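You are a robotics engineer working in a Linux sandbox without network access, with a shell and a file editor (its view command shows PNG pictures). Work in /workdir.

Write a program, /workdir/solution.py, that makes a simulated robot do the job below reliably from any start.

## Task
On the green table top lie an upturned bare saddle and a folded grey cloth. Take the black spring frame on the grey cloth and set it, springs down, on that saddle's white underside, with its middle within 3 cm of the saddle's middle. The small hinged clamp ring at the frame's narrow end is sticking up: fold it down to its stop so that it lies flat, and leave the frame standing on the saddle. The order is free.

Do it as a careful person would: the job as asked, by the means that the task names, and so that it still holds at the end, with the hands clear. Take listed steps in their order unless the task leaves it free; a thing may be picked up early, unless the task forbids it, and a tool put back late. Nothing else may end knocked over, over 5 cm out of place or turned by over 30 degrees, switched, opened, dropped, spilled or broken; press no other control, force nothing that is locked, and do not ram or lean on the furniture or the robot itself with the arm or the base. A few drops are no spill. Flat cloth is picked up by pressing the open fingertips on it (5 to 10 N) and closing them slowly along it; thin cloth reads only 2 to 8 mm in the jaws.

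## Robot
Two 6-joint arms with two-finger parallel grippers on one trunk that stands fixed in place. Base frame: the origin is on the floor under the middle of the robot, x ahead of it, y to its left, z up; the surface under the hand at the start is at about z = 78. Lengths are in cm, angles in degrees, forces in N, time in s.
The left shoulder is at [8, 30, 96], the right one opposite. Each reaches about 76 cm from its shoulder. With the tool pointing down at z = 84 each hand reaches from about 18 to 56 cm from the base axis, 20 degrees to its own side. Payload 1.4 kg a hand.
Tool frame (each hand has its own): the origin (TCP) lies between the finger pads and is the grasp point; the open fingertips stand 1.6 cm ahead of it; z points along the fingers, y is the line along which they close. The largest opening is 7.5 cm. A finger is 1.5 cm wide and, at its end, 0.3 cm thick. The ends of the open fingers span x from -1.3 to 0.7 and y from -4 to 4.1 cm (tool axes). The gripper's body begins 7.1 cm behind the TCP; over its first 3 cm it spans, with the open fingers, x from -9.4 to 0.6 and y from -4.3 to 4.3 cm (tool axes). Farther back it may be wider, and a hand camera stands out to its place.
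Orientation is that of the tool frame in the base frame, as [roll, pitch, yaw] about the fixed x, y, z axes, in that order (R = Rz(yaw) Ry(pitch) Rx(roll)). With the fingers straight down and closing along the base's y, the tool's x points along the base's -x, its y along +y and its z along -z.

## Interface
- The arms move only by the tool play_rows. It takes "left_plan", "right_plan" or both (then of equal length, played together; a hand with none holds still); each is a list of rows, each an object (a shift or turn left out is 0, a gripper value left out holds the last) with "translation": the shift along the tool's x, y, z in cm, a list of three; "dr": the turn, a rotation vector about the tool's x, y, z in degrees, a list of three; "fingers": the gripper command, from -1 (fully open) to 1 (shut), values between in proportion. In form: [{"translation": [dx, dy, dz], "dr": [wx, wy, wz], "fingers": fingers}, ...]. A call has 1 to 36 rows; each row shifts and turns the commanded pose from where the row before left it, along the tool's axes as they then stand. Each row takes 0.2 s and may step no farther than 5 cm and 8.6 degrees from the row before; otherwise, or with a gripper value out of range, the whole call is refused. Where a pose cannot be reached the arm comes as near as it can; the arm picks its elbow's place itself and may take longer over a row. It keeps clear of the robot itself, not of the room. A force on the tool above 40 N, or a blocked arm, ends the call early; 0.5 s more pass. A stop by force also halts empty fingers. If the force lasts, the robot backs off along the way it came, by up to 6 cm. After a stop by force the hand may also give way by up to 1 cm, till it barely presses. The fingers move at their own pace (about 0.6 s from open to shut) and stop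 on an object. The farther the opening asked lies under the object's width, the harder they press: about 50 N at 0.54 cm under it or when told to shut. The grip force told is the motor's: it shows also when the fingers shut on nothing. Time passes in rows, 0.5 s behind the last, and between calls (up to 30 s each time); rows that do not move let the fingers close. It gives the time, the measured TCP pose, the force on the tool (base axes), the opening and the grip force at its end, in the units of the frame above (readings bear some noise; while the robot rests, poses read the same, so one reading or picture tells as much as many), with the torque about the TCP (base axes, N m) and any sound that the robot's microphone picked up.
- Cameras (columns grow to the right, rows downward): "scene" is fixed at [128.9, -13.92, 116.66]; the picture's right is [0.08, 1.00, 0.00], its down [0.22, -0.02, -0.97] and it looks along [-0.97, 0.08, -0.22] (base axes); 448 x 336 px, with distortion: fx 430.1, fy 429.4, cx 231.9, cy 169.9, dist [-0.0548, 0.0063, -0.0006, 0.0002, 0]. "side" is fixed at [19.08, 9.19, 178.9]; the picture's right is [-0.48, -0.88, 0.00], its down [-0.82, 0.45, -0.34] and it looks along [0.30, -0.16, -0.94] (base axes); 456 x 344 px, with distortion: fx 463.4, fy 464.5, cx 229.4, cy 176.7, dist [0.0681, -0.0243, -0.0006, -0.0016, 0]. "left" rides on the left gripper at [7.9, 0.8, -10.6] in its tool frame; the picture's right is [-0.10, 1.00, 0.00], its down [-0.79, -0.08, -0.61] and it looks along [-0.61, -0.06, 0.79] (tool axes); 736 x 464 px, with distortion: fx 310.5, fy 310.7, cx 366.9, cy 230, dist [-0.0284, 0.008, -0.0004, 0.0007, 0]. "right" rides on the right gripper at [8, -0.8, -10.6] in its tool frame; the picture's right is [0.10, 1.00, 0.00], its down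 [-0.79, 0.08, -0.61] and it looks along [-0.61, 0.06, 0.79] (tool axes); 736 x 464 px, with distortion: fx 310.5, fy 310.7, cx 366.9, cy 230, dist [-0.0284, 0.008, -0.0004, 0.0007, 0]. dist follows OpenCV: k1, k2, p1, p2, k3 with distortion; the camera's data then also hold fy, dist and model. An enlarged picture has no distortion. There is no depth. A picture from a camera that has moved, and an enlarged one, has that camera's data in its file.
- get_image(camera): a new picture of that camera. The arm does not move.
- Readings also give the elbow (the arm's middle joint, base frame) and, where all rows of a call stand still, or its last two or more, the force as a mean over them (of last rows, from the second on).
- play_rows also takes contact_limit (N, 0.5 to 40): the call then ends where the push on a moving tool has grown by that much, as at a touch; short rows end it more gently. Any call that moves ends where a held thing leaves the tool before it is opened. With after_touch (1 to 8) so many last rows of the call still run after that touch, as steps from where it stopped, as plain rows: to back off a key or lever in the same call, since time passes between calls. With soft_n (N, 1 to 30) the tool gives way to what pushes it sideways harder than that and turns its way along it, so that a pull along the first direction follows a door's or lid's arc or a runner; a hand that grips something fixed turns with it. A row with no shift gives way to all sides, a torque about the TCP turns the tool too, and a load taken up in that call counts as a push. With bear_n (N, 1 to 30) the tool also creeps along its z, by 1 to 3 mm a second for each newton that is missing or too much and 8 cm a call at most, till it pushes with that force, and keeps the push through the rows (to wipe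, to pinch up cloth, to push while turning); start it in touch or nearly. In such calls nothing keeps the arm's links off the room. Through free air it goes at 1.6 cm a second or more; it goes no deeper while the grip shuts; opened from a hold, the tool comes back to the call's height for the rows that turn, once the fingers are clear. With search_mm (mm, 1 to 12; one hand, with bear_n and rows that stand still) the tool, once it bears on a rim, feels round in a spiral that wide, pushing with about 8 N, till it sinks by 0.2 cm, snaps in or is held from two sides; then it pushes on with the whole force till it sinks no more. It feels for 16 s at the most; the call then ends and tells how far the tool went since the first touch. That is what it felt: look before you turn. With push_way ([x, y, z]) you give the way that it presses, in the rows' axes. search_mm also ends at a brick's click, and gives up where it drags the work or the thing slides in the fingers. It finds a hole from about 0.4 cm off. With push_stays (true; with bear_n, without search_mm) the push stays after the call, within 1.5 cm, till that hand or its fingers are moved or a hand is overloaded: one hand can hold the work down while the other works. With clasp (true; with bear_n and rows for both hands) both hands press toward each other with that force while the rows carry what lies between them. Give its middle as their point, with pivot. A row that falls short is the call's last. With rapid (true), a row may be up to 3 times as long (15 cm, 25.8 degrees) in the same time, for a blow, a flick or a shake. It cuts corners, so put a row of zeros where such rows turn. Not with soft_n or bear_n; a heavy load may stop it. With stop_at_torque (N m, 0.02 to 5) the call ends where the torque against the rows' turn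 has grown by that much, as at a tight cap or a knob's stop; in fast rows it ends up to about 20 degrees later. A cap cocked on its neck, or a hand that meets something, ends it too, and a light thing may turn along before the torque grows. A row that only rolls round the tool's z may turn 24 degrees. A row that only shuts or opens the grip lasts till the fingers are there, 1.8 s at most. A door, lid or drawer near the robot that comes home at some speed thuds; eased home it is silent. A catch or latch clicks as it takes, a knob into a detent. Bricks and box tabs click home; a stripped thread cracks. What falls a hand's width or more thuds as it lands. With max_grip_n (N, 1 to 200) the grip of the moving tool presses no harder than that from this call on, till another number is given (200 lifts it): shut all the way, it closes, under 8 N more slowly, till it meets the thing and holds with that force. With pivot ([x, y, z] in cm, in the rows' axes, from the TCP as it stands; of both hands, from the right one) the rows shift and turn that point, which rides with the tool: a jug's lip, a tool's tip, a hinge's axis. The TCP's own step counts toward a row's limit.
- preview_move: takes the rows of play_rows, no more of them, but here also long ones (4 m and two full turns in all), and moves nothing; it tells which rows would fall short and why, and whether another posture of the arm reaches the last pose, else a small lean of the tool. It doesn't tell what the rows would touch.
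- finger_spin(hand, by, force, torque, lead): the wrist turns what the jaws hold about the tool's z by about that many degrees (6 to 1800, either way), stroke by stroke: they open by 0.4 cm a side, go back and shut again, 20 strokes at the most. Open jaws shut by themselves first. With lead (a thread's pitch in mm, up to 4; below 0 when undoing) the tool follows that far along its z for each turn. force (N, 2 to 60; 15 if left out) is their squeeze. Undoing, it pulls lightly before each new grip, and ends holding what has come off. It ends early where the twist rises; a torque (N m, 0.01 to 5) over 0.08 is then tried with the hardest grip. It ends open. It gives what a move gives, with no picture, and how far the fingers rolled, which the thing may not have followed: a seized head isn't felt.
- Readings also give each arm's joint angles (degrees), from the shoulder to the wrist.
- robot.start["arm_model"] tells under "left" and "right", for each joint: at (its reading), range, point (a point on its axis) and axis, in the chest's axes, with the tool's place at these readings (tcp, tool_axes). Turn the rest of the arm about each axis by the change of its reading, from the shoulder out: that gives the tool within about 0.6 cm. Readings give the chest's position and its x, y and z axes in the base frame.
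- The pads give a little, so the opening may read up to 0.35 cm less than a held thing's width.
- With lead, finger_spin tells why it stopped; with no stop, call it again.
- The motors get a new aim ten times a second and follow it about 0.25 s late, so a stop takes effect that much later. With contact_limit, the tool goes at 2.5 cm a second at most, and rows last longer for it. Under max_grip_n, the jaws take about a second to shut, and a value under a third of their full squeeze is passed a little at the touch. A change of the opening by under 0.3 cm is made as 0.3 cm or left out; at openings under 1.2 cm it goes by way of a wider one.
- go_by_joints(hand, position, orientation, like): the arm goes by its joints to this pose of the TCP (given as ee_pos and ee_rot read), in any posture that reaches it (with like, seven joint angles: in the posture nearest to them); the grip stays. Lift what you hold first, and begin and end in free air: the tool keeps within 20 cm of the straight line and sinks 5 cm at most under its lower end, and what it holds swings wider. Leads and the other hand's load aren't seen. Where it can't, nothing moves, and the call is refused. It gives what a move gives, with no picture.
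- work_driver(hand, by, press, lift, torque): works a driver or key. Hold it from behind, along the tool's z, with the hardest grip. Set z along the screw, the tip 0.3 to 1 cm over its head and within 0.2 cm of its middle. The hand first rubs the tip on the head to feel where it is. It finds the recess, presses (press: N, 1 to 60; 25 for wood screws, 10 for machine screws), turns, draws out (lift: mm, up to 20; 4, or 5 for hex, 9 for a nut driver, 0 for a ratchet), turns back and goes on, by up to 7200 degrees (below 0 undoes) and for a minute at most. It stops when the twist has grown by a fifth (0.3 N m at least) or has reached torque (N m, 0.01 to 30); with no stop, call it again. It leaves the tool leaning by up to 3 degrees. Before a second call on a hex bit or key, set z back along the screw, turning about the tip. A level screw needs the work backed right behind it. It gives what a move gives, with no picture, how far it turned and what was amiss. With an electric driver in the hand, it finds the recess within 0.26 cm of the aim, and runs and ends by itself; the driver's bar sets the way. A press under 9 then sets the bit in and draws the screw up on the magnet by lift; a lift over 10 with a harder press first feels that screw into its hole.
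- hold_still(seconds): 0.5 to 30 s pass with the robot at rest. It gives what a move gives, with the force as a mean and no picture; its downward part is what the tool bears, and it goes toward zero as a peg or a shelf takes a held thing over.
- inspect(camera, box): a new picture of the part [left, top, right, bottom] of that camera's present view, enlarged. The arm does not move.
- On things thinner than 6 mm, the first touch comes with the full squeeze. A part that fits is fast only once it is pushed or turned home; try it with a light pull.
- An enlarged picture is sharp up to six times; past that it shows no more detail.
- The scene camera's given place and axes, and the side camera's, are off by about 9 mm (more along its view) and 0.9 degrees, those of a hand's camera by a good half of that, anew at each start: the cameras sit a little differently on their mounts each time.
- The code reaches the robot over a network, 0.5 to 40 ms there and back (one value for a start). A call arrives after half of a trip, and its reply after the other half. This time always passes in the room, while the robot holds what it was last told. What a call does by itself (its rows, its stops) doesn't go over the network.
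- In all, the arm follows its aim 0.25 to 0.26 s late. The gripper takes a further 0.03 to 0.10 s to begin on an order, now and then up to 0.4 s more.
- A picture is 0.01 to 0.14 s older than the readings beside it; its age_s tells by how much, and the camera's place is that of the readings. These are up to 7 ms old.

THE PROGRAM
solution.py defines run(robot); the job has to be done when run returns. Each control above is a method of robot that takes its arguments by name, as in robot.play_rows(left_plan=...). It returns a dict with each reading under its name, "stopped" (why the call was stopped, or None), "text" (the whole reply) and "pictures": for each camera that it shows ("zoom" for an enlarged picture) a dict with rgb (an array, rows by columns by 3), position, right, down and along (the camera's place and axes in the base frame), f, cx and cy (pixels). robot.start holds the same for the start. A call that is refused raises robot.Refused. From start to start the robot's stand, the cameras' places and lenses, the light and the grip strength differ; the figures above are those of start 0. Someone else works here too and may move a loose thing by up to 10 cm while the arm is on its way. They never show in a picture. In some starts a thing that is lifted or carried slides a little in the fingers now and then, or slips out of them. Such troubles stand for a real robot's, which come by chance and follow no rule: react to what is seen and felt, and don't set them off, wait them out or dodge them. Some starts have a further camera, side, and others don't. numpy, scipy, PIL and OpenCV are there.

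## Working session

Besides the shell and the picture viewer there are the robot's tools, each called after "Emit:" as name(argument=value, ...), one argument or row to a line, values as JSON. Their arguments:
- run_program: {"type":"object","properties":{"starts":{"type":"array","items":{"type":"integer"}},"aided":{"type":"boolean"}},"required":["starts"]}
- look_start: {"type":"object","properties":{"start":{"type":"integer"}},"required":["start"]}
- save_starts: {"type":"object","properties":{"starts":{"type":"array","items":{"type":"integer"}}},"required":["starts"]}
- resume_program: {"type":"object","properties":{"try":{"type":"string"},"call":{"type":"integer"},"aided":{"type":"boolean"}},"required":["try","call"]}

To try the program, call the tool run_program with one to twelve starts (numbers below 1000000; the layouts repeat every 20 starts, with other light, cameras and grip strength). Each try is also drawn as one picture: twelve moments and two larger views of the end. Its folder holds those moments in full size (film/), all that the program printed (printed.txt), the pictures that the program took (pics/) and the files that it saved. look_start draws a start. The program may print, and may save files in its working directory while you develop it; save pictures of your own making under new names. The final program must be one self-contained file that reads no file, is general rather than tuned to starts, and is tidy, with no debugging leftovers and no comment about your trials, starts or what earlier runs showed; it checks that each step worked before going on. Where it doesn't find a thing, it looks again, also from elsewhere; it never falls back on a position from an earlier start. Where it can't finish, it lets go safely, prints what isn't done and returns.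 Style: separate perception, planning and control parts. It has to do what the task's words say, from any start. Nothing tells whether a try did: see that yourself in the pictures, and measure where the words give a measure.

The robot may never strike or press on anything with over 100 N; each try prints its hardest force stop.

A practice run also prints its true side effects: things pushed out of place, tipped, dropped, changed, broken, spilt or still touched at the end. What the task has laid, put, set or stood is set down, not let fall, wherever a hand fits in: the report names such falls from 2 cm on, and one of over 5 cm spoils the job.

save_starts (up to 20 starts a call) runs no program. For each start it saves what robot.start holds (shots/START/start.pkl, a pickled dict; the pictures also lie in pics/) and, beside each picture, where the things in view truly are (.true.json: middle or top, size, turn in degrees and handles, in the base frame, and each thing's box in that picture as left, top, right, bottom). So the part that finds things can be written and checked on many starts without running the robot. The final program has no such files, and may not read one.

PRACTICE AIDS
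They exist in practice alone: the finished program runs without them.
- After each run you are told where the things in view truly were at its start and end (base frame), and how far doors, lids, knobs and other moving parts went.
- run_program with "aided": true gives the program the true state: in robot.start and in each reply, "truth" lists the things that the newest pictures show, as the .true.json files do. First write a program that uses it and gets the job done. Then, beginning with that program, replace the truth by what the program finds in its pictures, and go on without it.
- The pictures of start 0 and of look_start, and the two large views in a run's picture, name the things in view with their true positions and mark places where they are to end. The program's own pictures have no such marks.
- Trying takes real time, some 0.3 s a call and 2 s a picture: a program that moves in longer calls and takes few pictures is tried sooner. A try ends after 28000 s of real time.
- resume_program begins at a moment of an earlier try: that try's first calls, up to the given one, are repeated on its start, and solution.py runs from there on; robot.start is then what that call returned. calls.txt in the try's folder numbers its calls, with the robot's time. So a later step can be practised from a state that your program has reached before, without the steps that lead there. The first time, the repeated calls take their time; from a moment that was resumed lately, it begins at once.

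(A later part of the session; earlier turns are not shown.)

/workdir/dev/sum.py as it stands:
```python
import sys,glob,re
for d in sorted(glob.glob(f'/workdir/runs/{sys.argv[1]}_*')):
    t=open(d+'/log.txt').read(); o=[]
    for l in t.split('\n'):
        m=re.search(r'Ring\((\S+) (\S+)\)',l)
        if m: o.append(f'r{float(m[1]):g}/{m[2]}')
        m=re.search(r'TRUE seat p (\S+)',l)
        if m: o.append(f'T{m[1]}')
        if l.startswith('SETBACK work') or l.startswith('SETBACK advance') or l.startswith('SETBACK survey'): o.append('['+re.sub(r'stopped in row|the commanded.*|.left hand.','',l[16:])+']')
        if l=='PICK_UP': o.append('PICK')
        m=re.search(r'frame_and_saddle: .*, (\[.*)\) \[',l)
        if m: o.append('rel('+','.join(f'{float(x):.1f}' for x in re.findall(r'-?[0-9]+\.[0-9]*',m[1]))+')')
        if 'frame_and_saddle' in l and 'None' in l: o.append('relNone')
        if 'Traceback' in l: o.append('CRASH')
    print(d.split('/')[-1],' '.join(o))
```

Emit:
run_program(
  starts=[19,26,28,29,30,31,32,33,34,35],
  aided=true,
)

```text
start 19: the program ran to its end; ended at 102 s after 68 calls; force stops 0; side effects: none; picture: runs/016_start19/film.png
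truly, at the start (base frame, cm): spring frame middle [56.9, 13.0, 84.3], turned -90.0 degrees; bicycle saddle middle [55.9, -17.6, 82.4], turned -111.0 degrees; seat post clamp middle [58.6, 13.0, 89.3], turned to 80.0 degrees (shut 0.0, open 100.0); flange nut middle [51.0, -31.6, 78.3], turned -50.0 degrees; flange nut middle [55.1, -36.6, 78.3], turned -21.0 degrees; flange nut middle [57.0, -33.7, 78.3], turned -67.0 degrees; flange nut middle [57.2, -35.0, 78.3], turned -44.0 degrees; flange nut middle [58.9, -32.0, 78.3], turned -90.0 degrees; folded cleaning cloth middle [57.0, 13.0, 79.0], turned -90.0 degrees; torn bag of nuts middle [72.2, -38.7, 79.4]
truly, at the end (base frame, cm): spring frame middle [54.9, -17.3, 90.1], turned -138.0 degrees; bicycle saddle middle [55.9, -17.6, 82.4], turned -111.0 degrees; seat post clamp middle [57.1, -19.7, 93.2], turned to -0.0 degrees (shut 0.0, open 100.0); flange nut middle [51.0, -31.6, 78.3], turned -50.0 degrees; flange nut middle [55.1, -36.6, 78.3], turned -21.0 degrees; flange nut middle [57.0, -33.7, 78.3], turned -67.0 degrees; flange nut middle [57.2, -35.0, 78.3], turned -44.0 degrees; flange nut middle [58.9, -32.0, 78.3], turned -90.0 degrees; folded cleaning cloth middle [57.0, 13.0, 79.0], turned -90.0 degrees; torn bag of nuts middle [72.2, -38.7, 79.4]; bottle cap middle [59.3, -71.6, 81.0], turned -53.0 degrees
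truly, parts that move: seat post clamp turns from 0 (shut) to 100 (open) degrees: 80 at the start, -0 to 80 on the way, -0 at the end; seat post clamp turns from 0 (shut) to 100 (open) degrees: 28.7 at the start, 5.1 to 28.7 on the way, 5.1 at the end; seat post clamp turns from 0 (shut) to 100 (open) degrees: -0 at the start, -0 to -0 on the way, -0 at the end; seat post clamp turns from 0 (shut) to 100 (open) degrees: -0 at the start, -0 to -0 on the way, -0 at the end; seat post clamp turns from 0 (shut) to 100 (open) degrees: 5 at the start, -0 to 5 on the way, -0 at the end; seat post clamp turns from 0 (shut) to 100 (open) degrees: -0 at the start, -0 to -0 on the way, -0 at the end

start 26: the program ran to its end; ended at 127 s after 84 calls; force stops 0; side effects: none; picture: runs/016_start26/film.png
truly, at the start (base frame, cm): spring frame middle [51.9, 13.0, 84.3], turned -90.0 degrees; bicycle saddle middle [50.9, -17.6, 82.4], turned -111.0 degrees; seat post clamp middle [53.6, 13.0, 89.3], turned to 80.0 degrees (shut 0.0, open 100.0); flange nut middle [46.0, -31.6, 78.3], turned -50.0 degrees; flange nut middle [50.1, -36.6, 78.3], turned -21.0 degrees; flange nut middle [52.0, -33.7, 78.3], turned -67.0 degrees; flange nut middle [52.2, -35.0, 78.3], turned -44.0 degrees; flange nut middle [53.9, -32.0, 78.3], turned -90.0 degrees; folded cleaning cloth middle [52.0, 13.0, 79.0], turned -90.0 degrees; torn bag of nuts middle [67.2, -38.7, 79.4]; water bottle middle [62.9, -65.0, 81.0], turned -53.0 degrees
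truly, at the end (base frame, cm): spring frame middle [50.9, -17.0, 90.1], turned -83.0 degrees; bicycle saddle middle [50.9, -17.6, 82.4], turned -111.0 degrees; seat post clamp middle [54.2, -16.6, 93.2], turned to -0.0 degrees (shut 0.0, open 100.0); flange nut middle [46.0, -31.6, 78.3], turned -50.0 degrees; flange nut middle [50.1, -36.6, 78.3], turned -21.0 degrees; flange nut middle [52.2, -35.0, 78.3], turned -44.0 degrees; flange nut middle [52.0, -33.7, 78.3], turned -67.0 degrees; flange nut middle [53.9, -32.0, 78.3], turned -90.0 degrees; folded cleaning cloth middle [52.3, 13.1, 79.0], turned -86.0 degrees; torn bag of nuts middle [67.2, -38.7, 79.4]; bottle cap middle [54.3, -71.6, 81.0], turned -53.0 degrees; water bottle middle [62.9, -65.0, 81.0], turned -53.0 degrees
truly, parts that move: seat post clamp turns from 0 (shut) to 100 (open) degrees: 80 at the start, -0 to 80 on the way, -0 at the end; seat post clamp turns from 0 (shut) to 100 (open) degrees: 21.6 at the start, -0 to 21.6 on the way, -0 at the end; seat post clamp turns from 0 (shut) to 100 (open) degrees: -0 at the start, -0 to -0 on the way, -0 at the end; seat post clamp turns from 0 (shut) to 100 (open) degrees: -0 at the start, -0 to -0 on the way, -0 at the end; seat post clamp turns from 0 (shut) to 100 (open) degrees: -0 at the start, -0 to -0 on the way, -0 at the end
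Looking again: stopped in row 9 (left hand): the held thing left the tool; the commanded pose is now the measured one

start 28: the program ran to its end; ended at 124 s after 76 calls; force stops 0; side effects: none; picture: runs/016_start28/film.png
truly, at the start (base frame, cm): spring frame middle [56.9, 13.0, 84.3], turned -90.0 degrees; bicycle saddle middle [55.9, -17.6, 82.4], turned -111.0 degrees; seat post clamp middle [58.6, 13.0, 89.3], turned to 80.0 degrees (shut 0.0, open 100.0); flange nut middle [51.0, -31.6, 78.3], turned -50.0 degrees; flange nut middle [55.1, -36.6, 78.3], turned -21.0 degrees; flange nut middle [57.0, -33.7, 78.3], turned -67.0 degrees; flange nut middle [57.2, -35.0, 78.3], turned -44.0 degrees; flange nut middle [58.9, -32.0, 78.3], turned -90.0 degrees; folded cleaning cloth middle [57.0, 13.0, 79.0], turned -90.0 degrees; torn bag of nuts middle [72.2, -38.7, 79.4]
truly, at the end (base frame, cm): spring frame middle [55.6, -17.8, 90.1], turned -135.0 degrees; bicycle saddle middle [55.9, -17.6, 82.4], turned -111.0 degrees; seat post clamp middle [58.0, -20.2, 93.2], turned to -0.0 degrees (shut 0.0, open 100.0); flange nut middle [51.0, -31.6, 78.3], turned -50.0 degrees; flange nut middle [55.1, -36.6, 78.3], turned -21.0 degrees; flange nut middle [57.0, -33.7, 78.3], turned -67.0 degrees; flange nut middle [57.2, -35.0, 78.3], turned -44.0 degrees; flange nut middle [58.9, -32.0, 78.3], turned -90.0 degrees; folded cleaning cloth middle [56.8, 13.1, 79.0], turned -89.0 degrees; torn bag of nuts middle [72.2, -38.7, 79.4]; bottle cap middle [59.3, -71.6, 81.0], turned -53.0 degrees
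truly, parts that move: seat post clamp turns from 0 (shut) to 100 (open) degrees: 80 at the start, -0 to 80 on the way, -0 at the end; seat post clamp turns from 0 (shut) to 100 (open) degrees: 29 at the start, -0 to 29 on the way, -0 at the end; seat post clamp turns from 0 (shut) to 100 (open) degrees: -0 at the start, -0 to -0 on the way, -0 at the end; seat post clamp turns from 0 (shut) to 100 (open) degrees: -0 at the start, -0 to -0 on the way, -0 at the end; seat post clamp turns from 0 (shut) to 100 (open) degrees: -0 at the start, -0 to -0 on the way, -0 at the end
Looking again: stopped in row 10 (left hand): the held thing left the tool; the commanded pose is now the measured one

start 29: the program ran to its end; ended at 86 s after 58 calls; force stops 0; side effects: none; picture: runs/016_start29/film.png
truly, at the start (base frame, cm): spring frame middle [51.9, 13.0, 84.3], turned -90.0 degrees; bicycle saddle middle [50.9, -17.6, 82.4], turned -111.0 degrees; seat post clamp middle [53.6, 13.0, 89.3], turned to 80.0 degrees (shut 0.0, open 100.0); flange nut middle [46.0, -31.6, 78.3], turned -50.0 degrees; flange nut middle [50.1, -36.6, 78.3], turned -21.0 degrees; flange nut middle [52.0, -33.7, 78.3], turned -67.0 degrees; flange nut middle [52.2, -35.0, 78.3], turned -44.0 degrees; flange nut middle [53.9, -32.0, 78.3], turned -90.0 degrees; folded cleaning cloth middle [52.0, 13.0, 79.0], turned -90.0 degrees; torn bag of nuts middle [67.2, -38.7, 79.4]; water bottle middle [62.9, -65.0, 81.0], turned -53.0 degrees; bottle cap middle [54.3, -71.6, 81.0], turned -53.0 degrees
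truly, at the end (base frame, cm): spring frame middle [50.2, -17.9, 90.1], turned -138.0 degrees; bicycle saddle middle [50.9, -17.6, 82.4], turned -111.0 degrees; seat post clamp middle [52.4, -20.3, 93.2], turned to -0.0 degrees (shut 0.0, open 100.0); flange nut middle [46.0, -31.6, 78.3], turned -50.0 degrees; flange nut middle [50.1, -36.6, 78.3], turned -21.0 degrees; flange nut middle [52.2, -35.0, 78.3], turned -44.0 degrees; flange nut middle [52.0, -33.7, 78.3], turned -67.0 degrees; flange nut middle [53.9, -32.0, 78.3], turned -90.0 degrees; folded cleaning cloth middle [52.0, 13.0, 79.0], turned -90.0 degrees; torn bag of nuts middle [67.2, -38.7, 79.4]; bottle cap middle [54.3, -71.6, 81.0], turned -53.0 degrees; water bottle middle [62.9, -65.0, 81.0], turned -53.0 degrees
truly, parts that move: seat post clamp turns from 0 (shut) to 100 (open) degrees: 80 at the start, -0 to 80 on the way, -0 at the end; seat post clamp turns from 0 (shut) to 100 (open) degrees: 24.7 at the start, -0 to 24.7 on the way, -0 at the end; seat post clamp turns from 0 (shut) to 100 (open) degrees: -0 at the start, -0 to -0 on the way, -0 at the end; seat post clamp turns from 0 (shut) to 100 (open) degrees: -0 at the start, -0 to -0 on the way, -0 at the end; seat post clamp turns from 0 (shut) to 100 (open) degrees: -0 at the start, -0 to -0 on the way, -0 at the end

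start 30: the program ran to its end; ended at 90 s after 61 calls; force stops 0; side effects: none; picture: runs/016_start30/film.png
truly, at the start (base frame, cm): spring frame middle [56.9, 18.0, 84.3], turned -90.0 degrees; bicycle saddle middle [55.9, -12.6, 82.4], turned -111.0 degrees; seat post clamp middle [58.6, 18.0, 89.3], turned to 80.0 degrees (shut 0.0, open 100.0); flange nut middle [51.0, -26.6, 78.3], turned -50.0 degrees; flange nut middle [55.1, -31.6, 78.3], turned -21.0 degrees; flange nut middle [57.0, -28.7, 78.3], turned -67.0 degrees; flange nut middle [57.2, -30.0, 78.3], turned -44.0 degrees; flange nut middle [58.9, -27.0, 78.3], turned -90.0 degrees; folded cleaning cloth middle [57.0, 18.0, 79.0], turned -90.0 degrees; torn bag of nuts middle [72.2, -33.7, 79.4]; water bottle middle [67.9, -60.0, 81.0], turned -53.0 degrees
truly, at the end (base frame, cm): spring frame middle [55.4, -13.1, 90.1], turned -140.0 degrees; bicycle saddle middle [55.9, -12.6, 82.4], turned -111.0 degrees; seat post clamp middle [57.5, -15.6, 93.2], turned to -0.0 degrees (shut 0.0, open 100.0); flange nut middle [51.0, -26.6, 78.3], turned -50.0 degrees; flange nut middle [55.1, -31.6, 78.3], turned -21.0 degrees; flange nut middle [57.2, -30.0, 78.3], turned -44.0 degrees; flange nut middle [57.0, -28.7, 78.3], turned -67.0 degrees; flange nut middle [58.9, -27.0, 78.3], turned -90.0 degrees; folded cleaning cloth middle [57.0, 18.0, 79.0], turned -90.0 degrees; bottle cap middle [59.3, -66.6, 81.0], turned -53.0 degrees; torn bag of nuts middle [72.2, -33.7, 79.4]; water bottle middle [67.9, -60.0, 81.0], turned -53.0 degrees
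truly, parts that move: seat post clamp turns from 0 (shut) to 100 (open) degrees: 80 at the start, -0 to 80 on the way, -0 at the end; seat post clamp turns from 0 (shut) to 100 (open) degrees: 10.7 at the start, -0 to 10.7 on the way, -0 at the end; seat post clamp turns from 0 (shut) to 100 (open) degrees: -0 at the start, -0 to -0 on the way, -0 at the end; seat post clamp turns from 0 (shut) to 100 (open) degrees: -0 at the start, -0 to -0 on the way, -0 at the end

start 31: the program ran to its end; ended at 97 s after 64 calls; force stops 0; side effects: none; picture: runs/016_start31/film.png
truly, at the start (base frame, cm): spring frame middle [56.9, 13.0, 84.3], turned -90.0 degrees; bicycle saddle middle [55.9, -17.6, 82.4], turned -111.0 degrees; seat post clamp middle [58.6, 13.0, 89.3], turned to 80.0 degrees (shut 0.0, open 100.0); flange nut middle [51.0, -31.6, 78.3], turned -50.0 degrees; flange nut middle [55.1, -36.6, 78.3], turned -21.0 degrees; flange nut middle [57.0, -33.7, 78.3], turned -67.0 degrees; flange nut middle [57.2, -35.0, 78.3], turned -44.0 degrees; flange nut middle [58.9, -32.0, 78.3], turned -90.0 degrees; folded cleaning cloth middle [57.0, 13.0, 79.0], turned -90.0 degrees; torn bag of nuts middle [72.2, -38.7, 79.4]
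truly, at the end (base frame, cm): spring frame middle [54.9, -17.6, 90.1], turned -135.0 degrees; bicycle saddle middle [55.9, -17.6, 82.4], turned -111.0 degrees; seat post clamp middle [57.2, -19.9, 93.2], turned to -0.0 degrees (shut 0.0, open 100.0); flange nut middle [51.0, -31.6, 78.3], turned -50.0 degrees; flange nut middle [55.1, -36.6, 78.3], turned -21.0 degrees; flange nut middle [57.0, -33.7, 78.3], turned -67.0 degrees; flange nut middle [57.2, -35.0, 78.3], turned -44.0 degrees; flange nut middle [58.9, -32.0, 78.3], turned -90.0 degrees; folded cleaning cloth middle [57.0, 13.0, 79.0], turned -90.0 degrees; torn bag of nuts middle [72.2, -38.7, 79.4]; bottle cap middle [59.3, -71.6, 81.0], turned -53.0 degrees
truly, parts that move: seat post clamp turns from 0 (shut) to 100 (open) degrees: 80 at the start, -0 to 80 on the way, -0 at the end; seat post clamp turns from 0 (shut) to 100 (open) degrees: 30.9 at the start, -0 to 30.9 on the way, -0 at the end; seat post clamp turns from 0 (shut) to 100 (open) degrees: -0 at the start, -0 to -0 on the way, -0 at the end; seat post clamp turns from 0 (shut) to 100 (open) degrees: -0 at the start, -0 to -0 on the way, -0 at the end; seat post clamp turns from 0 (shut) to 100 (open) degrees: -0 at the start, -0 to -0 on the way, -0 at the end

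start 32: the program ran to its end; ended at 92 s after 61 calls; force stops 0; side effects: none; picture: runs/016_start32/film.png
truly, at the start (base frame, cm): spring frame middle [51.9, 13.0, 84.3], turned -90.0 degrees; bicycle saddle middle [50.9, -17.6, 82.4], turned -111.0 degrees; seat post clamp middle [53.6, 13.0, 89.3], turned to 80.0 degrees (shut 0.0, open 100.0); flange nut middle [46.0, -31.6, 78.3], turned -50.0 degrees; flange nut middle [50.1, -36.6, 78.3], turned -21.0 degrees; flange nut middle [52.0, -33.7, 78.3], turned -67.0 degrees; flange nut middle [52.2, -35.0, 78.3], turned -44.0 degrees; flange nut middle [53.9, -32.0, 78.3], turned -90.0 degrees; folded cleaning cloth middle [52.0, 13.0, 79.0], turned -90.0 degrees; torn bag of nuts middle [67.2, -38.7, 79.4]; water bottle middle [62.9, -65.0, 81.0], turned -53.0 degrees
truly, at the end (base frame, cm): spring frame middle [50.0, -17.2, 90.1], turned -136.0 degrees; bicycle saddle middle [50.9, -17.6, 82.4], turned -111.0 degrees; seat post clamp middle [52.2, -19.6, 93.2], turned to -0.0 degrees (shut 0.0, open 100.0); flange nut middle [46.0, -31.6, 78.3], turned -50.0 degrees; flange nut middle [50.1, -36.6, 78.3], turned -21.0 degrees; flange nut middle [52.0, -33.7, 78.3], turned -67.0 degrees; flange nut middle [52.2, -35.0, 78.3], turned -44.0 degrees; flange nut middle [53.9, -32.0, 78.3], turned -90.0 degrees; folded cleaning cloth middle [52.0, 13.0, 79.0], turned -90.0 degrees; torn bag of nuts middle [67.2, -38.7, 79.4]; bottle cap middle [54.3, -71.6, 81.0], turned -53.0 degrees; water bottle middle [62.9, -65.0, 81.0], turned -53.0 degrees
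truly, parts that move: seat post clamp turns from 0 (shut) to 100 (open) degrees: 80 at the start, -0 to 80 on the way, -0 at the end; seat post clamp turns from 0 (shut) to 100 (open) degrees: 11.5 at the start, -0 to 11.5 on the way, -0 at the end; seat post clamp turns from 0 (shut) to 100 (open) degrees: -0 at the start, -0 to -0 on the way, -0 at the end; seat post clamp turns from 0 (shut) to 100 (open) degrees: -0 at the start, -0 to -0 on the way, -0 at the end

start 33: the program ran to its end; ended at 121 s after 79 calls; force stops 0; side effects: none; picture: runs/016_start33/film.png
truly, at the start (base frame, cm): spring frame middle [56.9, 18.0, 84.3], turned -90.0 degrees; bicycle saddle middle [55.9, -12.6, 82.4], turned -111.0 degrees; seat post clamp middle [58.6, 18.0, 89.3], turned to 80.0 degrees (shut 0.0, open 100.0); flange nut middle [51.0, -26.6, 78.3], turned -50.0 degrees; flange nut middle [55.1, -31.6, 78.3], turned -21.0 degrees; flange nut middle [57.0, -28.7, 78.3], turned -67.0 degrees; flange nut middle [57.2, -30.0, 78.3], turned -44.0 degrees; flange nut middle [58.9, -27.0, 78.3], turned -90.0 degrees; folded cleaning cloth middle [57.0, 18.0, 79.0], turned -90.0 degrees; torn bag of nuts middle [72.2, -33.7, 79.4]; water bottle middle [67.9, -60.0, 81.0], turned -53.0 degrees
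truly, at the end (base frame, cm): spring frame middle [55.6, -12.6, 90.1], turned -136.0 degrees; bicycle saddle middle [55.9, -12.6, 82.4], turned -111.0 degrees; seat post clamp middle [57.9, -15.0, 93.2], turned to -0.0 degrees (shut 0.0, open 100.0); flange nut middle [51.0, -26.6, 78.3], turned -50.0 degrees; flange nut middle [55.1, -31.6, 78.3], turned -21.0 degrees; flange nut middle [57.2, -30.0, 78.3], turned -44.0 degrees; flange nut middle [57.0, -28.7, 78.3], turned -67.0 degrees; flange nut middle [58.9, -27.0, 78.3], turned -90.0 degrees; folded cleaning cloth middle [57.6, 18.0, 79.0], turned -91.0 degrees; bottle cap middle [59.3, -66.6, 81.0], turned -53.0 degrees; torn bag of nuts middle [72.2, -33.7, 79.4]; water bottle middle [67.9, -60.0, 81.0], turned -53.0 degrees
truly, parts that move: seat post clamp turns from 0 (shut) to 100 (open) degrees: 80 at the start, -0 to 80 on the way, -0 at the end; seat post clamp turns from 0 (shut) to 100 (open) degrees: 20.1 at the start, -0 to 20.1 on the way, -0 at the end; seat post clamp turns from 0 (shut) to 100 (open) degrees: -0 at the start, -0 to -0 on the way, -0 at the end; seat post clamp turns from 0 (shut) to 100 (open) degrees: -0 at the start, -0 to -0 on the way, -0 at the end; seat post clamp turns from 0 (shut) to 100 (open) degrees: -0 at the start, -0 to -0 on the way, -0 at the end
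Looking again: stopped in row 9 (left hand): the held thing left the tool; the commanded pose is now the measured one

start 34: the program ran to its end; ended at 86 s after 56 calls; force stops 0; side effects: none; picture: runs/016_start34/film.png
truly, at the start (base frame, cm): spring frame middle [56.9, 13.0, 84.3], turned -90.0 degrees; bicycle saddle middle [55.9, -17.6, 82.4], turned -111.0 degrees; seat post clamp middle [58.6, 13.0, 89.3], turned to 80.0 degrees (shut 0.0, open 100.0); flange nut middle [51.0, -31.6, 78.3], turned -50.0 degrees; flange nut middle [55.1, -36.6, 78.3], turned -21.0 degrees; flange nut middle [57.0, -33.7, 78.3], turned -67.0 degrees; flange nut middle [57.2, -35.0, 78.3], turned -44.0 degrees; flange nut middle [58.9, -32.0, 78.3], turned -90.0 degrees; folded cleaning cloth middle [57.0, 13.0, 79.0], turned -90.0 degrees; torn bag of nuts middle [72.2, -38.7, 79.4]
truly, at the end (base frame, cm): spring frame middle [55.4, -17.8, 90.1], turned -136.0 degrees; bicycle saddle middle [55.9, -17.6, 82.4], turned -111.0 degrees; seat post clamp middle [57.6, -20.1, 93.2], turned to -0.0 degrees (shut 0.0, open 100.0); flange nut middle [51.0, -31.6, 78.3], turned -50.0 degrees; flange nut middle [55.1, -36.6, 78.3], turned -21.0 degrees; flange nut middle [57.0, -33.7, 78.3], turned -67.0 degrees; flange nut middle [57.2, -35.0, 78.3], turned -44.0 degrees; flange nut middle [58.9, -32.0, 78.3], turned -90.0 degrees; folded cleaning cloth middle [57.0, 13.0, 79.0], turned -90.0 degrees; torn bag of nuts middle [72.2, -38.7, 79.4]
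truly, parts that move: seat post clamp turns from 0 (shut) to 100 (open) degrees: 80 at the start, -0 to 80 on the way, -0 at the end; seat post clamp turns from 0 (shut) to 100 (open) degrees: 26 at the start, -0 to 26 on the way, -0 at the end; seat post clamp turns from 0 (shut) to 100 (open) degrees: -0 at the start, -0 to -0 on the way, -0 at the end; seat post clamp turns from 0 (shut) to 100 (open) degrees: -0 at the start, -0 to -0 on the way, -0 at the end; seat post clamp turns from 0 (shut) to 100 (open) degrees: -0 at the start, -0 to -0 on the way, -0 at the end

start 35: the program ran to its end; ended at 100 s after 66 calls; force stops 0; side effects: none; picture: runs/016_start35/film.png
truly, at the start (base frame, cm): spring frame middle [56.9, 18.0, 84.3], turned -90.0 degrees; bicycle saddle middle [55.9, -12.6, 82.4], turned -111.0 degrees; seat post clamp middle [58.6, 18.0, 89.3], turned to 80.0 degrees (shut 0.0, open 100.0); flange nut middle [51.0, -26.6, 78.3], turned -50.0 degrees; flange nut middle [55.1, -31.6, 78.3], turned -21.0 degrees; flange nut middle [57.0, -28.7, 78.3], turned -67.0 degrees; flange nut middle [57.2, -30.0, 78.3], turned -44.0 degrees; flange nut middle [58.9, -27.0, 78.3], turned -90.0 degrees; folded cleaning cloth middle [57.0, 18.0, 79.0], turned -90.0 degrees; torn bag of nuts middle [72.2, -33.7, 79.4]; water bottle middle [67.9, -60.0, 81.0], turned -53.0 degrees; bottle cap middle [59.3, -66.6, 81.0], turned -53.0 degrees
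truly, at the end (base frame, cm): spring frame middle [55.4, -12.8, 90.1], turned -136.0 degrees; bicycle saddle middle [55.9, -12.6, 82.4], turned -111.0 degrees; seat post clamp middle [57.7, -15.1, 93.2], turned to -0.0 degrees (shut 0.0, open 100.0); flange nut middle [51.0, -26.6, 78.3], turned -50.0 degrees; flange nut middle [55.1, -31.6, 78.3], turned -21.0 degrees; flange nut middle [57.2, -30.0, 78.3], turned -44.0 degrees; flange nut middle [57.0, -28.7, 78.3], turned -67.0 degrees; flange nut middle [58.9, -27.0, 78.3], turned -90.0 degrees; folded cleaning cloth middle [57.0, 18.0, 79.0], turned -90.0 degrees; bottle cap middle [59.3, -66.6, 81.0], turned -53.0 degrees; torn bag of nuts middle [72.2, -33.7, 79.4]; water bottle middle [67.9, -60.0, 81.0], turned -53.0 degrees
truly, parts that move: seat post clamp turns from 0 (shut) to 100 (open) degrees: 80 at the start, -0 to 80 on the way, -0 at the end; seat post clamp turns from 0 (shut) to 100 (open) degrees: 26.5 at the start, 7.4 to 26.5 on the way, 7.4 at the end; seat post clamp turns from 0 (shut) to 100 (open) degrees: -0 at the start, -0 to -0 on the way, -0 at the end; seat post clamp turns from 0 (shut) to 100 (open) degrees: -0 at the start, -0 to -0 on the way, -0 at the end; seat post clamp turns from 0 (shut) to 100 (open) degrees: 4.9 at the start, -0 to 4.9 on the way, -0 at the end; seat post clamp turns from 0 (shut) to 100 (open) degrees: -0 at the start, -0 to -0 on the way, -0 at the end
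```

```bash
cd /workdir && python3 dev/sum.py 016; grep -c "blocked\|SHORT" runs/016*/log.txt
```

```text
016_start19 T80.0 r81/2.5 r84/1.2 T28.6 r24/1.7 T5.0 r4.5/2.7 T-0.0 r0/2.5 PICK r0/2.7 rel(-8.8,28.1,3.8,20.5,5.1) rel(-0.8,1.0,4.2,-25.8,2.5) rel(-0.5,-0.3,4.6,-27.7,0.7) r-3/2.3 rel(-0.7,-0.0,0.2,-28.2,0.7)
016_start26 T80.0 r81/3.1 r78/1.8 T21.6 r18/2.8 T-0.0 r0/2.9 PICK r0/2.9 [ 9 : the held thing left the tool; ] r-1.5/1.0 PICK r-4.5/0.8 rel(-13.1,30.8,2.5,26.7,8.7) rel(-0.6,-0.2,4.6,28.9,7.8) rel(-0.5,-0.5,4.5,26.8,3.6) r0/3.2 rel(0.2,0.5,0.2,27.4,0.9)
016_start28 T80.0 r81/1.9 r84/1.6 T29.0 r30/1.1 T-0.0 r0/2.6 PICK r0/2.9 [ 10 : the held thing left the tool; ] r0/2.7 PICK r0/2.9 rel(-11.5,28.4,3.7,27.1,1.3) rel(-0.7,2.3,5.1,-28.2,1.6) rel(0.0,-0.0,4.8,-27.2,0.9) r-1.5/1.6 rel(-0.1,-0.4,0.1,-25.7,0.5)
016_start29 T80.0 r81/2.5 r81/1.6 T24.7 r21/1.8 T-0.0 r0/2.7 PICK r0/2.6 rel(-10.0,29.0,4.7,19.9,1.3) rel(-0.5,0.1,4.7,-26.1,4.5) r-3/2.4 rel(-0.4,-0.4,0.4,-27.3,0.4)
016_start30 T80.0 r81/2.0 r81/1.4 T25.5 r24/2.1 T-0.0 r0/2.9 PICK r0/3.2 rel(-9.4,28.6,3.8,21.6,1.5) rel(0.9,1.7,5.1,-27.8,3.0) rel(-0.0,-0.5,4.6,-25.4,1.1) r-3/2.7 rel(-0.2,-0.7,0.1,-32.2,0.9)
016_start31 T80.0 r81/2.1 r81/1.1 T30.9 r24/2.0 T-0.0 r0/2.8 PICK r0/2.5 rel(-8.2,29.2,3.7,18.3,1.9) rel(1.8,0.9,4.6,-25.7,3.4) rel(-0.1,0.3,3.2,-27.8,2.4) r-3/2.2 rel(-0.6,-0.4,0.3,-26.4,0.7)
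016_start32 T80.0 r81/1.0 r81/1.4 T24.2 r21/1.9 T-0.0 r0/2.5 PICK r0/2.6 rel(-9.0,29.1,4.5,18.6,1.7) rel(-0.3,0.8,4.8,-25.9,8.8) rel(-0.6,-0.2,2.6,-27.5,2.3) r-3/2.5 rel(-0.6,-0.0,0.2,-26.9,0.5)
016_start33 T80.0 r78/1.6 r78/2.2 T20.1 r15/2.2 T-0.0 r0/2.2 PICK r-1.5/2.6 [ 9 : the held thing left the tool; ] r-4.5/1.8 PICK r-4.5/0.9 rel(-13.4,30.5,4.6,22.6,3.6) rel(-1.8,0.3,4.9,-26.2,4.3) rel(-0.5,-0.7,5.2,-27.5,0.4) r-1.5/3.1 rel(-0.1,-0.2,0.2,-27.7,0.7)
016_start34 T80.0 r81/2.0 r78/1.5 T26.0 r21/1.9 T-0.0 r0/3.0 PICK r0/2.7 rel(-9.2,28.5,4.1,18.7,2.5) rel(-0.1,0.3,4.7,-27.3,2.7) r-3/2.3 rel(-0.4,-0.4,0.1,-27.7,0.7)
016_start35 T80.0 r81/2.1 r81/1.0 T26.4 r21/1.5 T4.9 r4.5/2.1 T-0.0 r0/2.3 PICK r-1.5/2.6 rel(-8.8,28.6,3.9,19.8,1.6) rel(0.9,2.2,4.7,-27.6,0.3) rel(-0.5,-0.1,3.3,-26.6,2.0) r-3/2.4 rel(-0.3,-0.3,0.1,-26.9,0.3)
runs/016_start19/log.txt:1
runs/016_start26/log.txt:0
runs/016_start28/log.txt:0
runs/016_start29/log.txt:0
runs/016_start30/log.txt:0
runs/016_start31/log.txt:0
runs/016_start32/log.txt:0
runs/016_start33/log.txt:0
runs/016_start34/log.txt:0
runs/016_start35/log.txt:0
```

View /workdir/runs/016_start26/film.png

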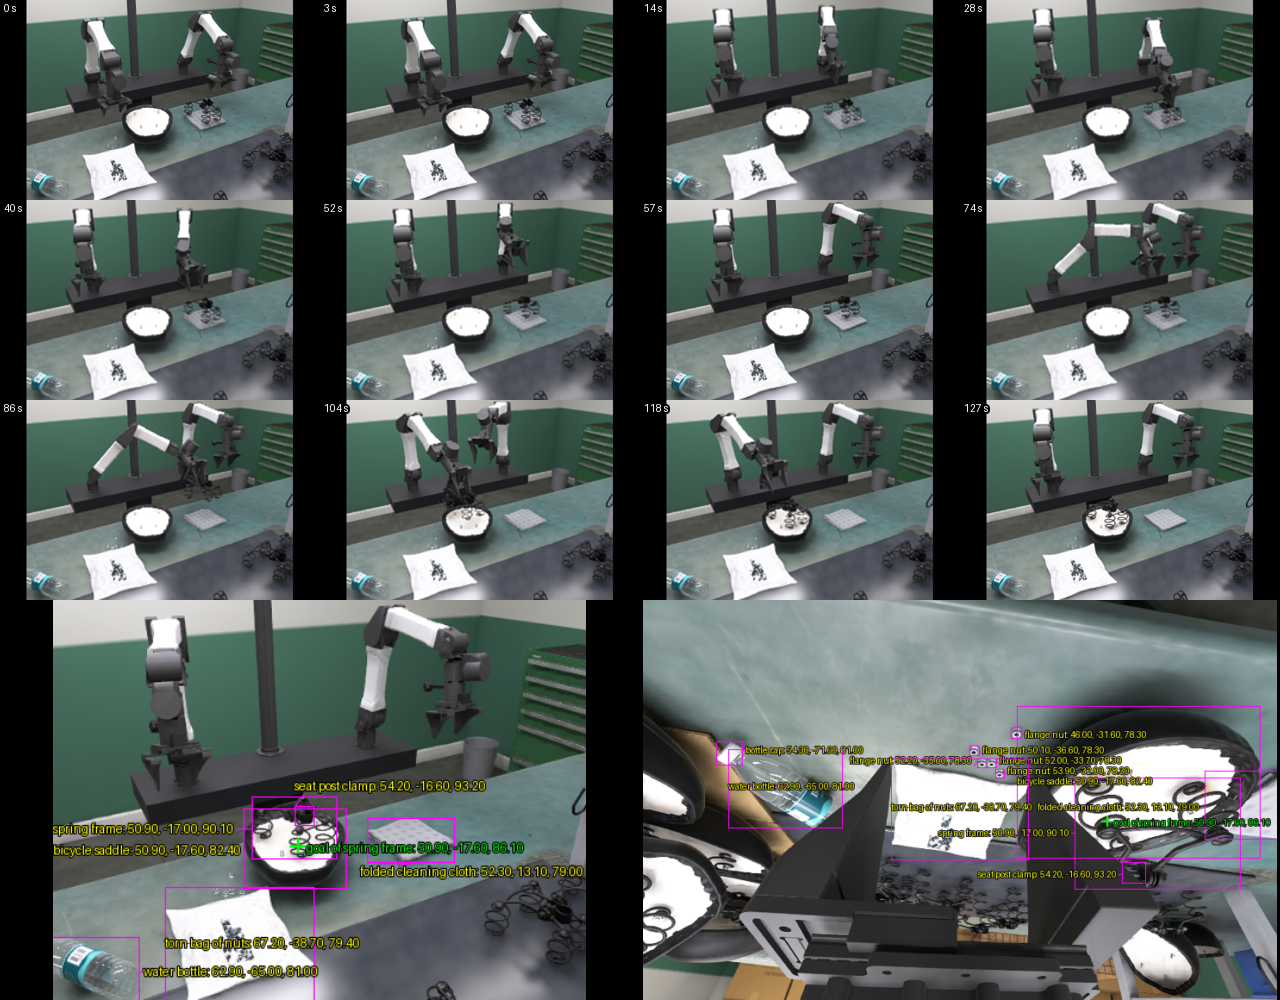

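```bash
cd /workdir && grep -n -B3 "held thing left" runs/016_start33/log.txt | head -5 | cut -c1-150; python3 - <<'E'
import pickle
L=pickle.load(open('runs/016_start33/log.pkl','rb'))
i=[k for k,(n,kw,r) in enumerate(L) if r.get('stopped')][0]
rows=L[i][1]['left_plan']; print(i,len(rows))
open('solution.py','w').write(f'''
ROWS={rows!r}
def run(robot):
    def show(n,r):
        t=robot.get_image(camera='scene')['truth']; t=t['things'] if isinstance(t,dict) else t
        f=[x for x in t if x['name']=='spring frame' and x['centre'][0]<70][0]
        print(n,r['t'], r['left_ee_pos'], r['left_width'],r['left_gripper_force'], r['stopped'], f['centre'],f['tilt'])
    show('start',robot.start)
    show('6',robot.play_rows(left_plan=ROWS[:5]))
    for row in ROWS[5:]:
        r=robot.play_rows(left_plan=[row]); show('1',r)
        if r['stopped']: break
''')
E
```

```text
87-   #32 t=45.5 l 5 rows -> [54.44, 18.36, 86.87] w=7.48   
88-        trail [ 0.46  0.02  0.07 -0.2  -0.4  -0.09]
89-   #33 t=47.0 l 1 rows -> [54.46, 18.31, 86.86] w=5.1   
90:   #34 t=49.3 l 9 rows -> [55.91, 17.91, 100.24] w=0.0 stopped in row 9 (left hand): the held thing left the tool; the commanded pose is now the me
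91:SETBACK pick_up stopped in row 9 (left hand): the held thing left the tool; the commanded pose is now the measured one
34 9
```

Emit:
resume_program(
  try="016_start33",
  call=33,
)

```text
start 33: the program crashed; ended at 47 s after 1 calls; force stops 0; side effects: saddle frame is still touched; picture: runs/017_start33/film.png
truly, at the start (base frame, cm): spring frame middle [56.9, 18.0, 84.3], turned -90.0 degrees; bicycle saddle middle [55.9, -12.6, 82.4], turned -111.0 degrees; seat post clamp middle [58.6, 18.0, 89.3], turned to 80.0 degrees (shut 0.0, open 100.0); flange nut middle [51.0, -26.6, 78.3], turned -50.0 degrees; flange nut middle [55.1, -31.6, 78.3], turned -21.0 degrees; flange nut middle [57.0, -28.7, 78.3], turned -67.0 degrees; flange nut middle [57.2, -30.0, 78.3], turned -44.0 degrees; flange nut middle [58.9, -27.0, 78.3], turned -90.0 degrees; folded cleaning cloth middle [57.0, 18.0, 79.0], turned -90.0 degrees; torn bag of nuts middle [72.2, -33.7, 79.4]; water bottle middle [67.9, -60.0, 81.0], turned -53.0 degrees
truly, at the end (base frame, cm): spring frame middle [56.5, 18.2, 84.3], turned -90.0 degrees; bicycle saddle middle [55.9, -12.6, 82.4], turned -111.0 degrees; seat post clamp middle [59.8, 18.2, 87.4], turned to -0.0 degrees (shut 0.0, open 100.0); folded cleaning cloth middle [57.0, 18.0, 79.0], turned -90.0 degrees; flange nut middle [51.0, -26.6, 78.3], turned -50.0 degrees; flange nut middle [55.1, -31.6, 78.3], turned -21.0 degrees; flange nut middle [57.2, -30.0, 78.3], turned -44.0 degrees; flange nut middle [57.0, -28.7, 78.3], turned -67.0 degrees; flange nut middle [58.9, -27.0, 78.3], turned -90.0 degrees; bottle cap middle [59.3, -66.6, 81.0], turned -53.0 degrees; torn bag of nuts middle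 [72.2, -33.7, 79.4]; water bottle middle [67.9, -60.0, 81.0], turned -53.0 degrees
truly, parts that move: seat post clamp turns from 0 (shut) to 100 (open) degrees: 80 at the start, -0 to 80 on the way, -0 at the end; seat post clamp turns from 0 (shut) to 100 (open) degrees: 20.1 at the start, -0 to 20.1 on the way, -0 at the end; seat post clamp turns from 0 (shut) to 100 (open) degrees: -0 at the start, -0 to -0 on the way, -0 at the end; seat post clamp turns from 0 (shut) to 100 (open) degrees: -0 at the start, -0 to -0 on the way, -0 at the end
Traceback (most recent call last):
  File "solution.py", line 8, in run
    show('start',robot.start)
    ~~~~^^^^^^^^^^^^^^^^^^^^^
  File "solution.py", line 5, in show
    t=robot.get_image(camera='scene')['truth']; t=t['things'] if isinstance(t,dict) else t
      ~~~~~~~~~~~~~~~~~~~~~~~~~~~~~~~^^^^^^^^^
KeyError: 'truth'
```

Emit:
resume_program(
  try="016_start33",
  call=33,
  aided=true,
)

```text
start 33: the program ran to its end; ended at 51 s after 11 calls; force stops 0; side effects: saddle frame is still touched; picture: runs/018_start33/film.png
truly, at the start (base frame, cm): spring frame middle [56.9, 18.0, 84.3], turned -90.0 degrees; bicycle saddle middle [55.9, -12.6, 82.4], turned -111.0 degrees; seat post clamp middle [58.6, 18.0, 89.3], turned to 80.0 degrees (shut 0.0, open 100.0); flange nut middle [51.0, -26.6, 78.3], turned -50.0 degrees; flange nut middle [55.1, -31.6, 78.3], turned -21.0 degrees; flange nut middle [57.0, -28.7, 78.3], turned -67.0 degrees; flange nut middle [57.2, -30.0, 78.3], turned -44.0 degrees; flange nut middle [58.9, -27.0, 78.3], turned -90.0 degrees; folded cleaning cloth middle [57.0, 18.0, 79.0], turned -90.0 degrees; torn bag of nuts middle [72.2, -33.7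, 79.4]; water bottle middle [67.9, -60.0, 81.0], turned -53.0 degrees
truly, at the end (base frame, cm): spring frame middle [56.3, 18.3, 93.9], turned -91.0 degrees; bicycle saddle middle [55.9, -12.6, 82.4], turned -111.0 degrees; seat post clamp middle [59.6, 18.2, 96.9], turned to -0.0 degrees (shut 0.0, open 100.0); folded cleaning cloth middle [57.0, 18.0, 79.0], turned -90.0 degrees; flange nut middle [51.0, -26.6, 78.3], turned -50.0 degrees; flange nut middle [55.1, -31.6, 78.3], turned -21.0 degrees; flange nut middle [57.2, -30.0, 78.3], turned -44.0 degrees; flange nut middle [57.0, -28.7, 78.3], turned -67.0 degrees; flange nut middle [58.9, -27.0, 78.3], turned -90.0 degrees; bottle cap middle [59.3, -66.6, 81.0], turned -53.0 degrees; torn bag of nuts middle [72.2, -33.7, 79.4]; water bottle middle [67.9, -60.0, 81.0], turned -53.0 degrees
truly, parts that move: seat post clamp turns from 0 (shut) to 100 (open) degrees: 80 at the start, -0 to 80 on the way, -0 at the end
start 47.0 [54.44, 18.31, 86.86] 5.1 51.6 None [56.5, 18.2, 84.3] 0
6 48.5 [54.01, 18.48, 89.56] 5.1 52.0 None [56.0, 18.4, 86.8] 1
1 49.2 [54.09, 18.47, 91.3] 5.1 52.0 None [56.0, 18.4, 88.5] 1
1 50.0 [54.21, 18.46, 93.07] 5.1 52.0 None [56.1, 18.3, 90.3] 1
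1 50.7 [54.25, 18.45, 94.87] 5.1 51.6 None [56.2, 18.3, 92.1] 1
1 51.5 [54.33, 18.3, 96.66] 5.1 52.3 None [56.3, 18.3, 93.9] 2
```

```bash
cd /workdir && ls && ls src dev && cat dev/build.sh && wc -l src/* && sh dev/build.sh final && wc -l solution.py
```

```text
dev
m_scene.png
m_side.png
pics
runs
shots
solution.py
src
start0
v.png
dev:
base.py
base2.py
build.sh
carry.sh
ev.py
exp1.py
exp2.py
exp3.py
fit2.py
fit3.py
fitmodel.py
fitsaddle.py
fitsaddle2.py
fus.pkl
mont.py
per.py
sol_011.py
src_011
sum.py
t1.py
t10.py
t2.py
t20.py
t21.py
t22.py
t3.py
t4.py
t5.py
t6.py
t7.py
t8.py
t9.py
views.pkl
wrap.py

src:
a_head.py
b_shapes.py
c_vision.py
d_scene.py
e_plan.py
f_control.py
g_job.py
cd /workdir; cat src/[a-g]_*.py > dev/per.py
if [ "$1" = final ]; then cp dev/per.py solution.py; else cat dev/per.py dev/wrap.py > solution.py; fi
python3 -m pyflakes dev/per.py 2>/dev/null; python3 -c "import ast;ast.parse(open('solution.py').read())"
   74 src/a_head.py
   93 src/b_shapes.py
  358 src/c_vision.py
  100 src/d_scene.py
  196 src/e_plan.py
  144 src/f_control.py
  281 src/g_job.py
 1246 total
1246 solution.py
```

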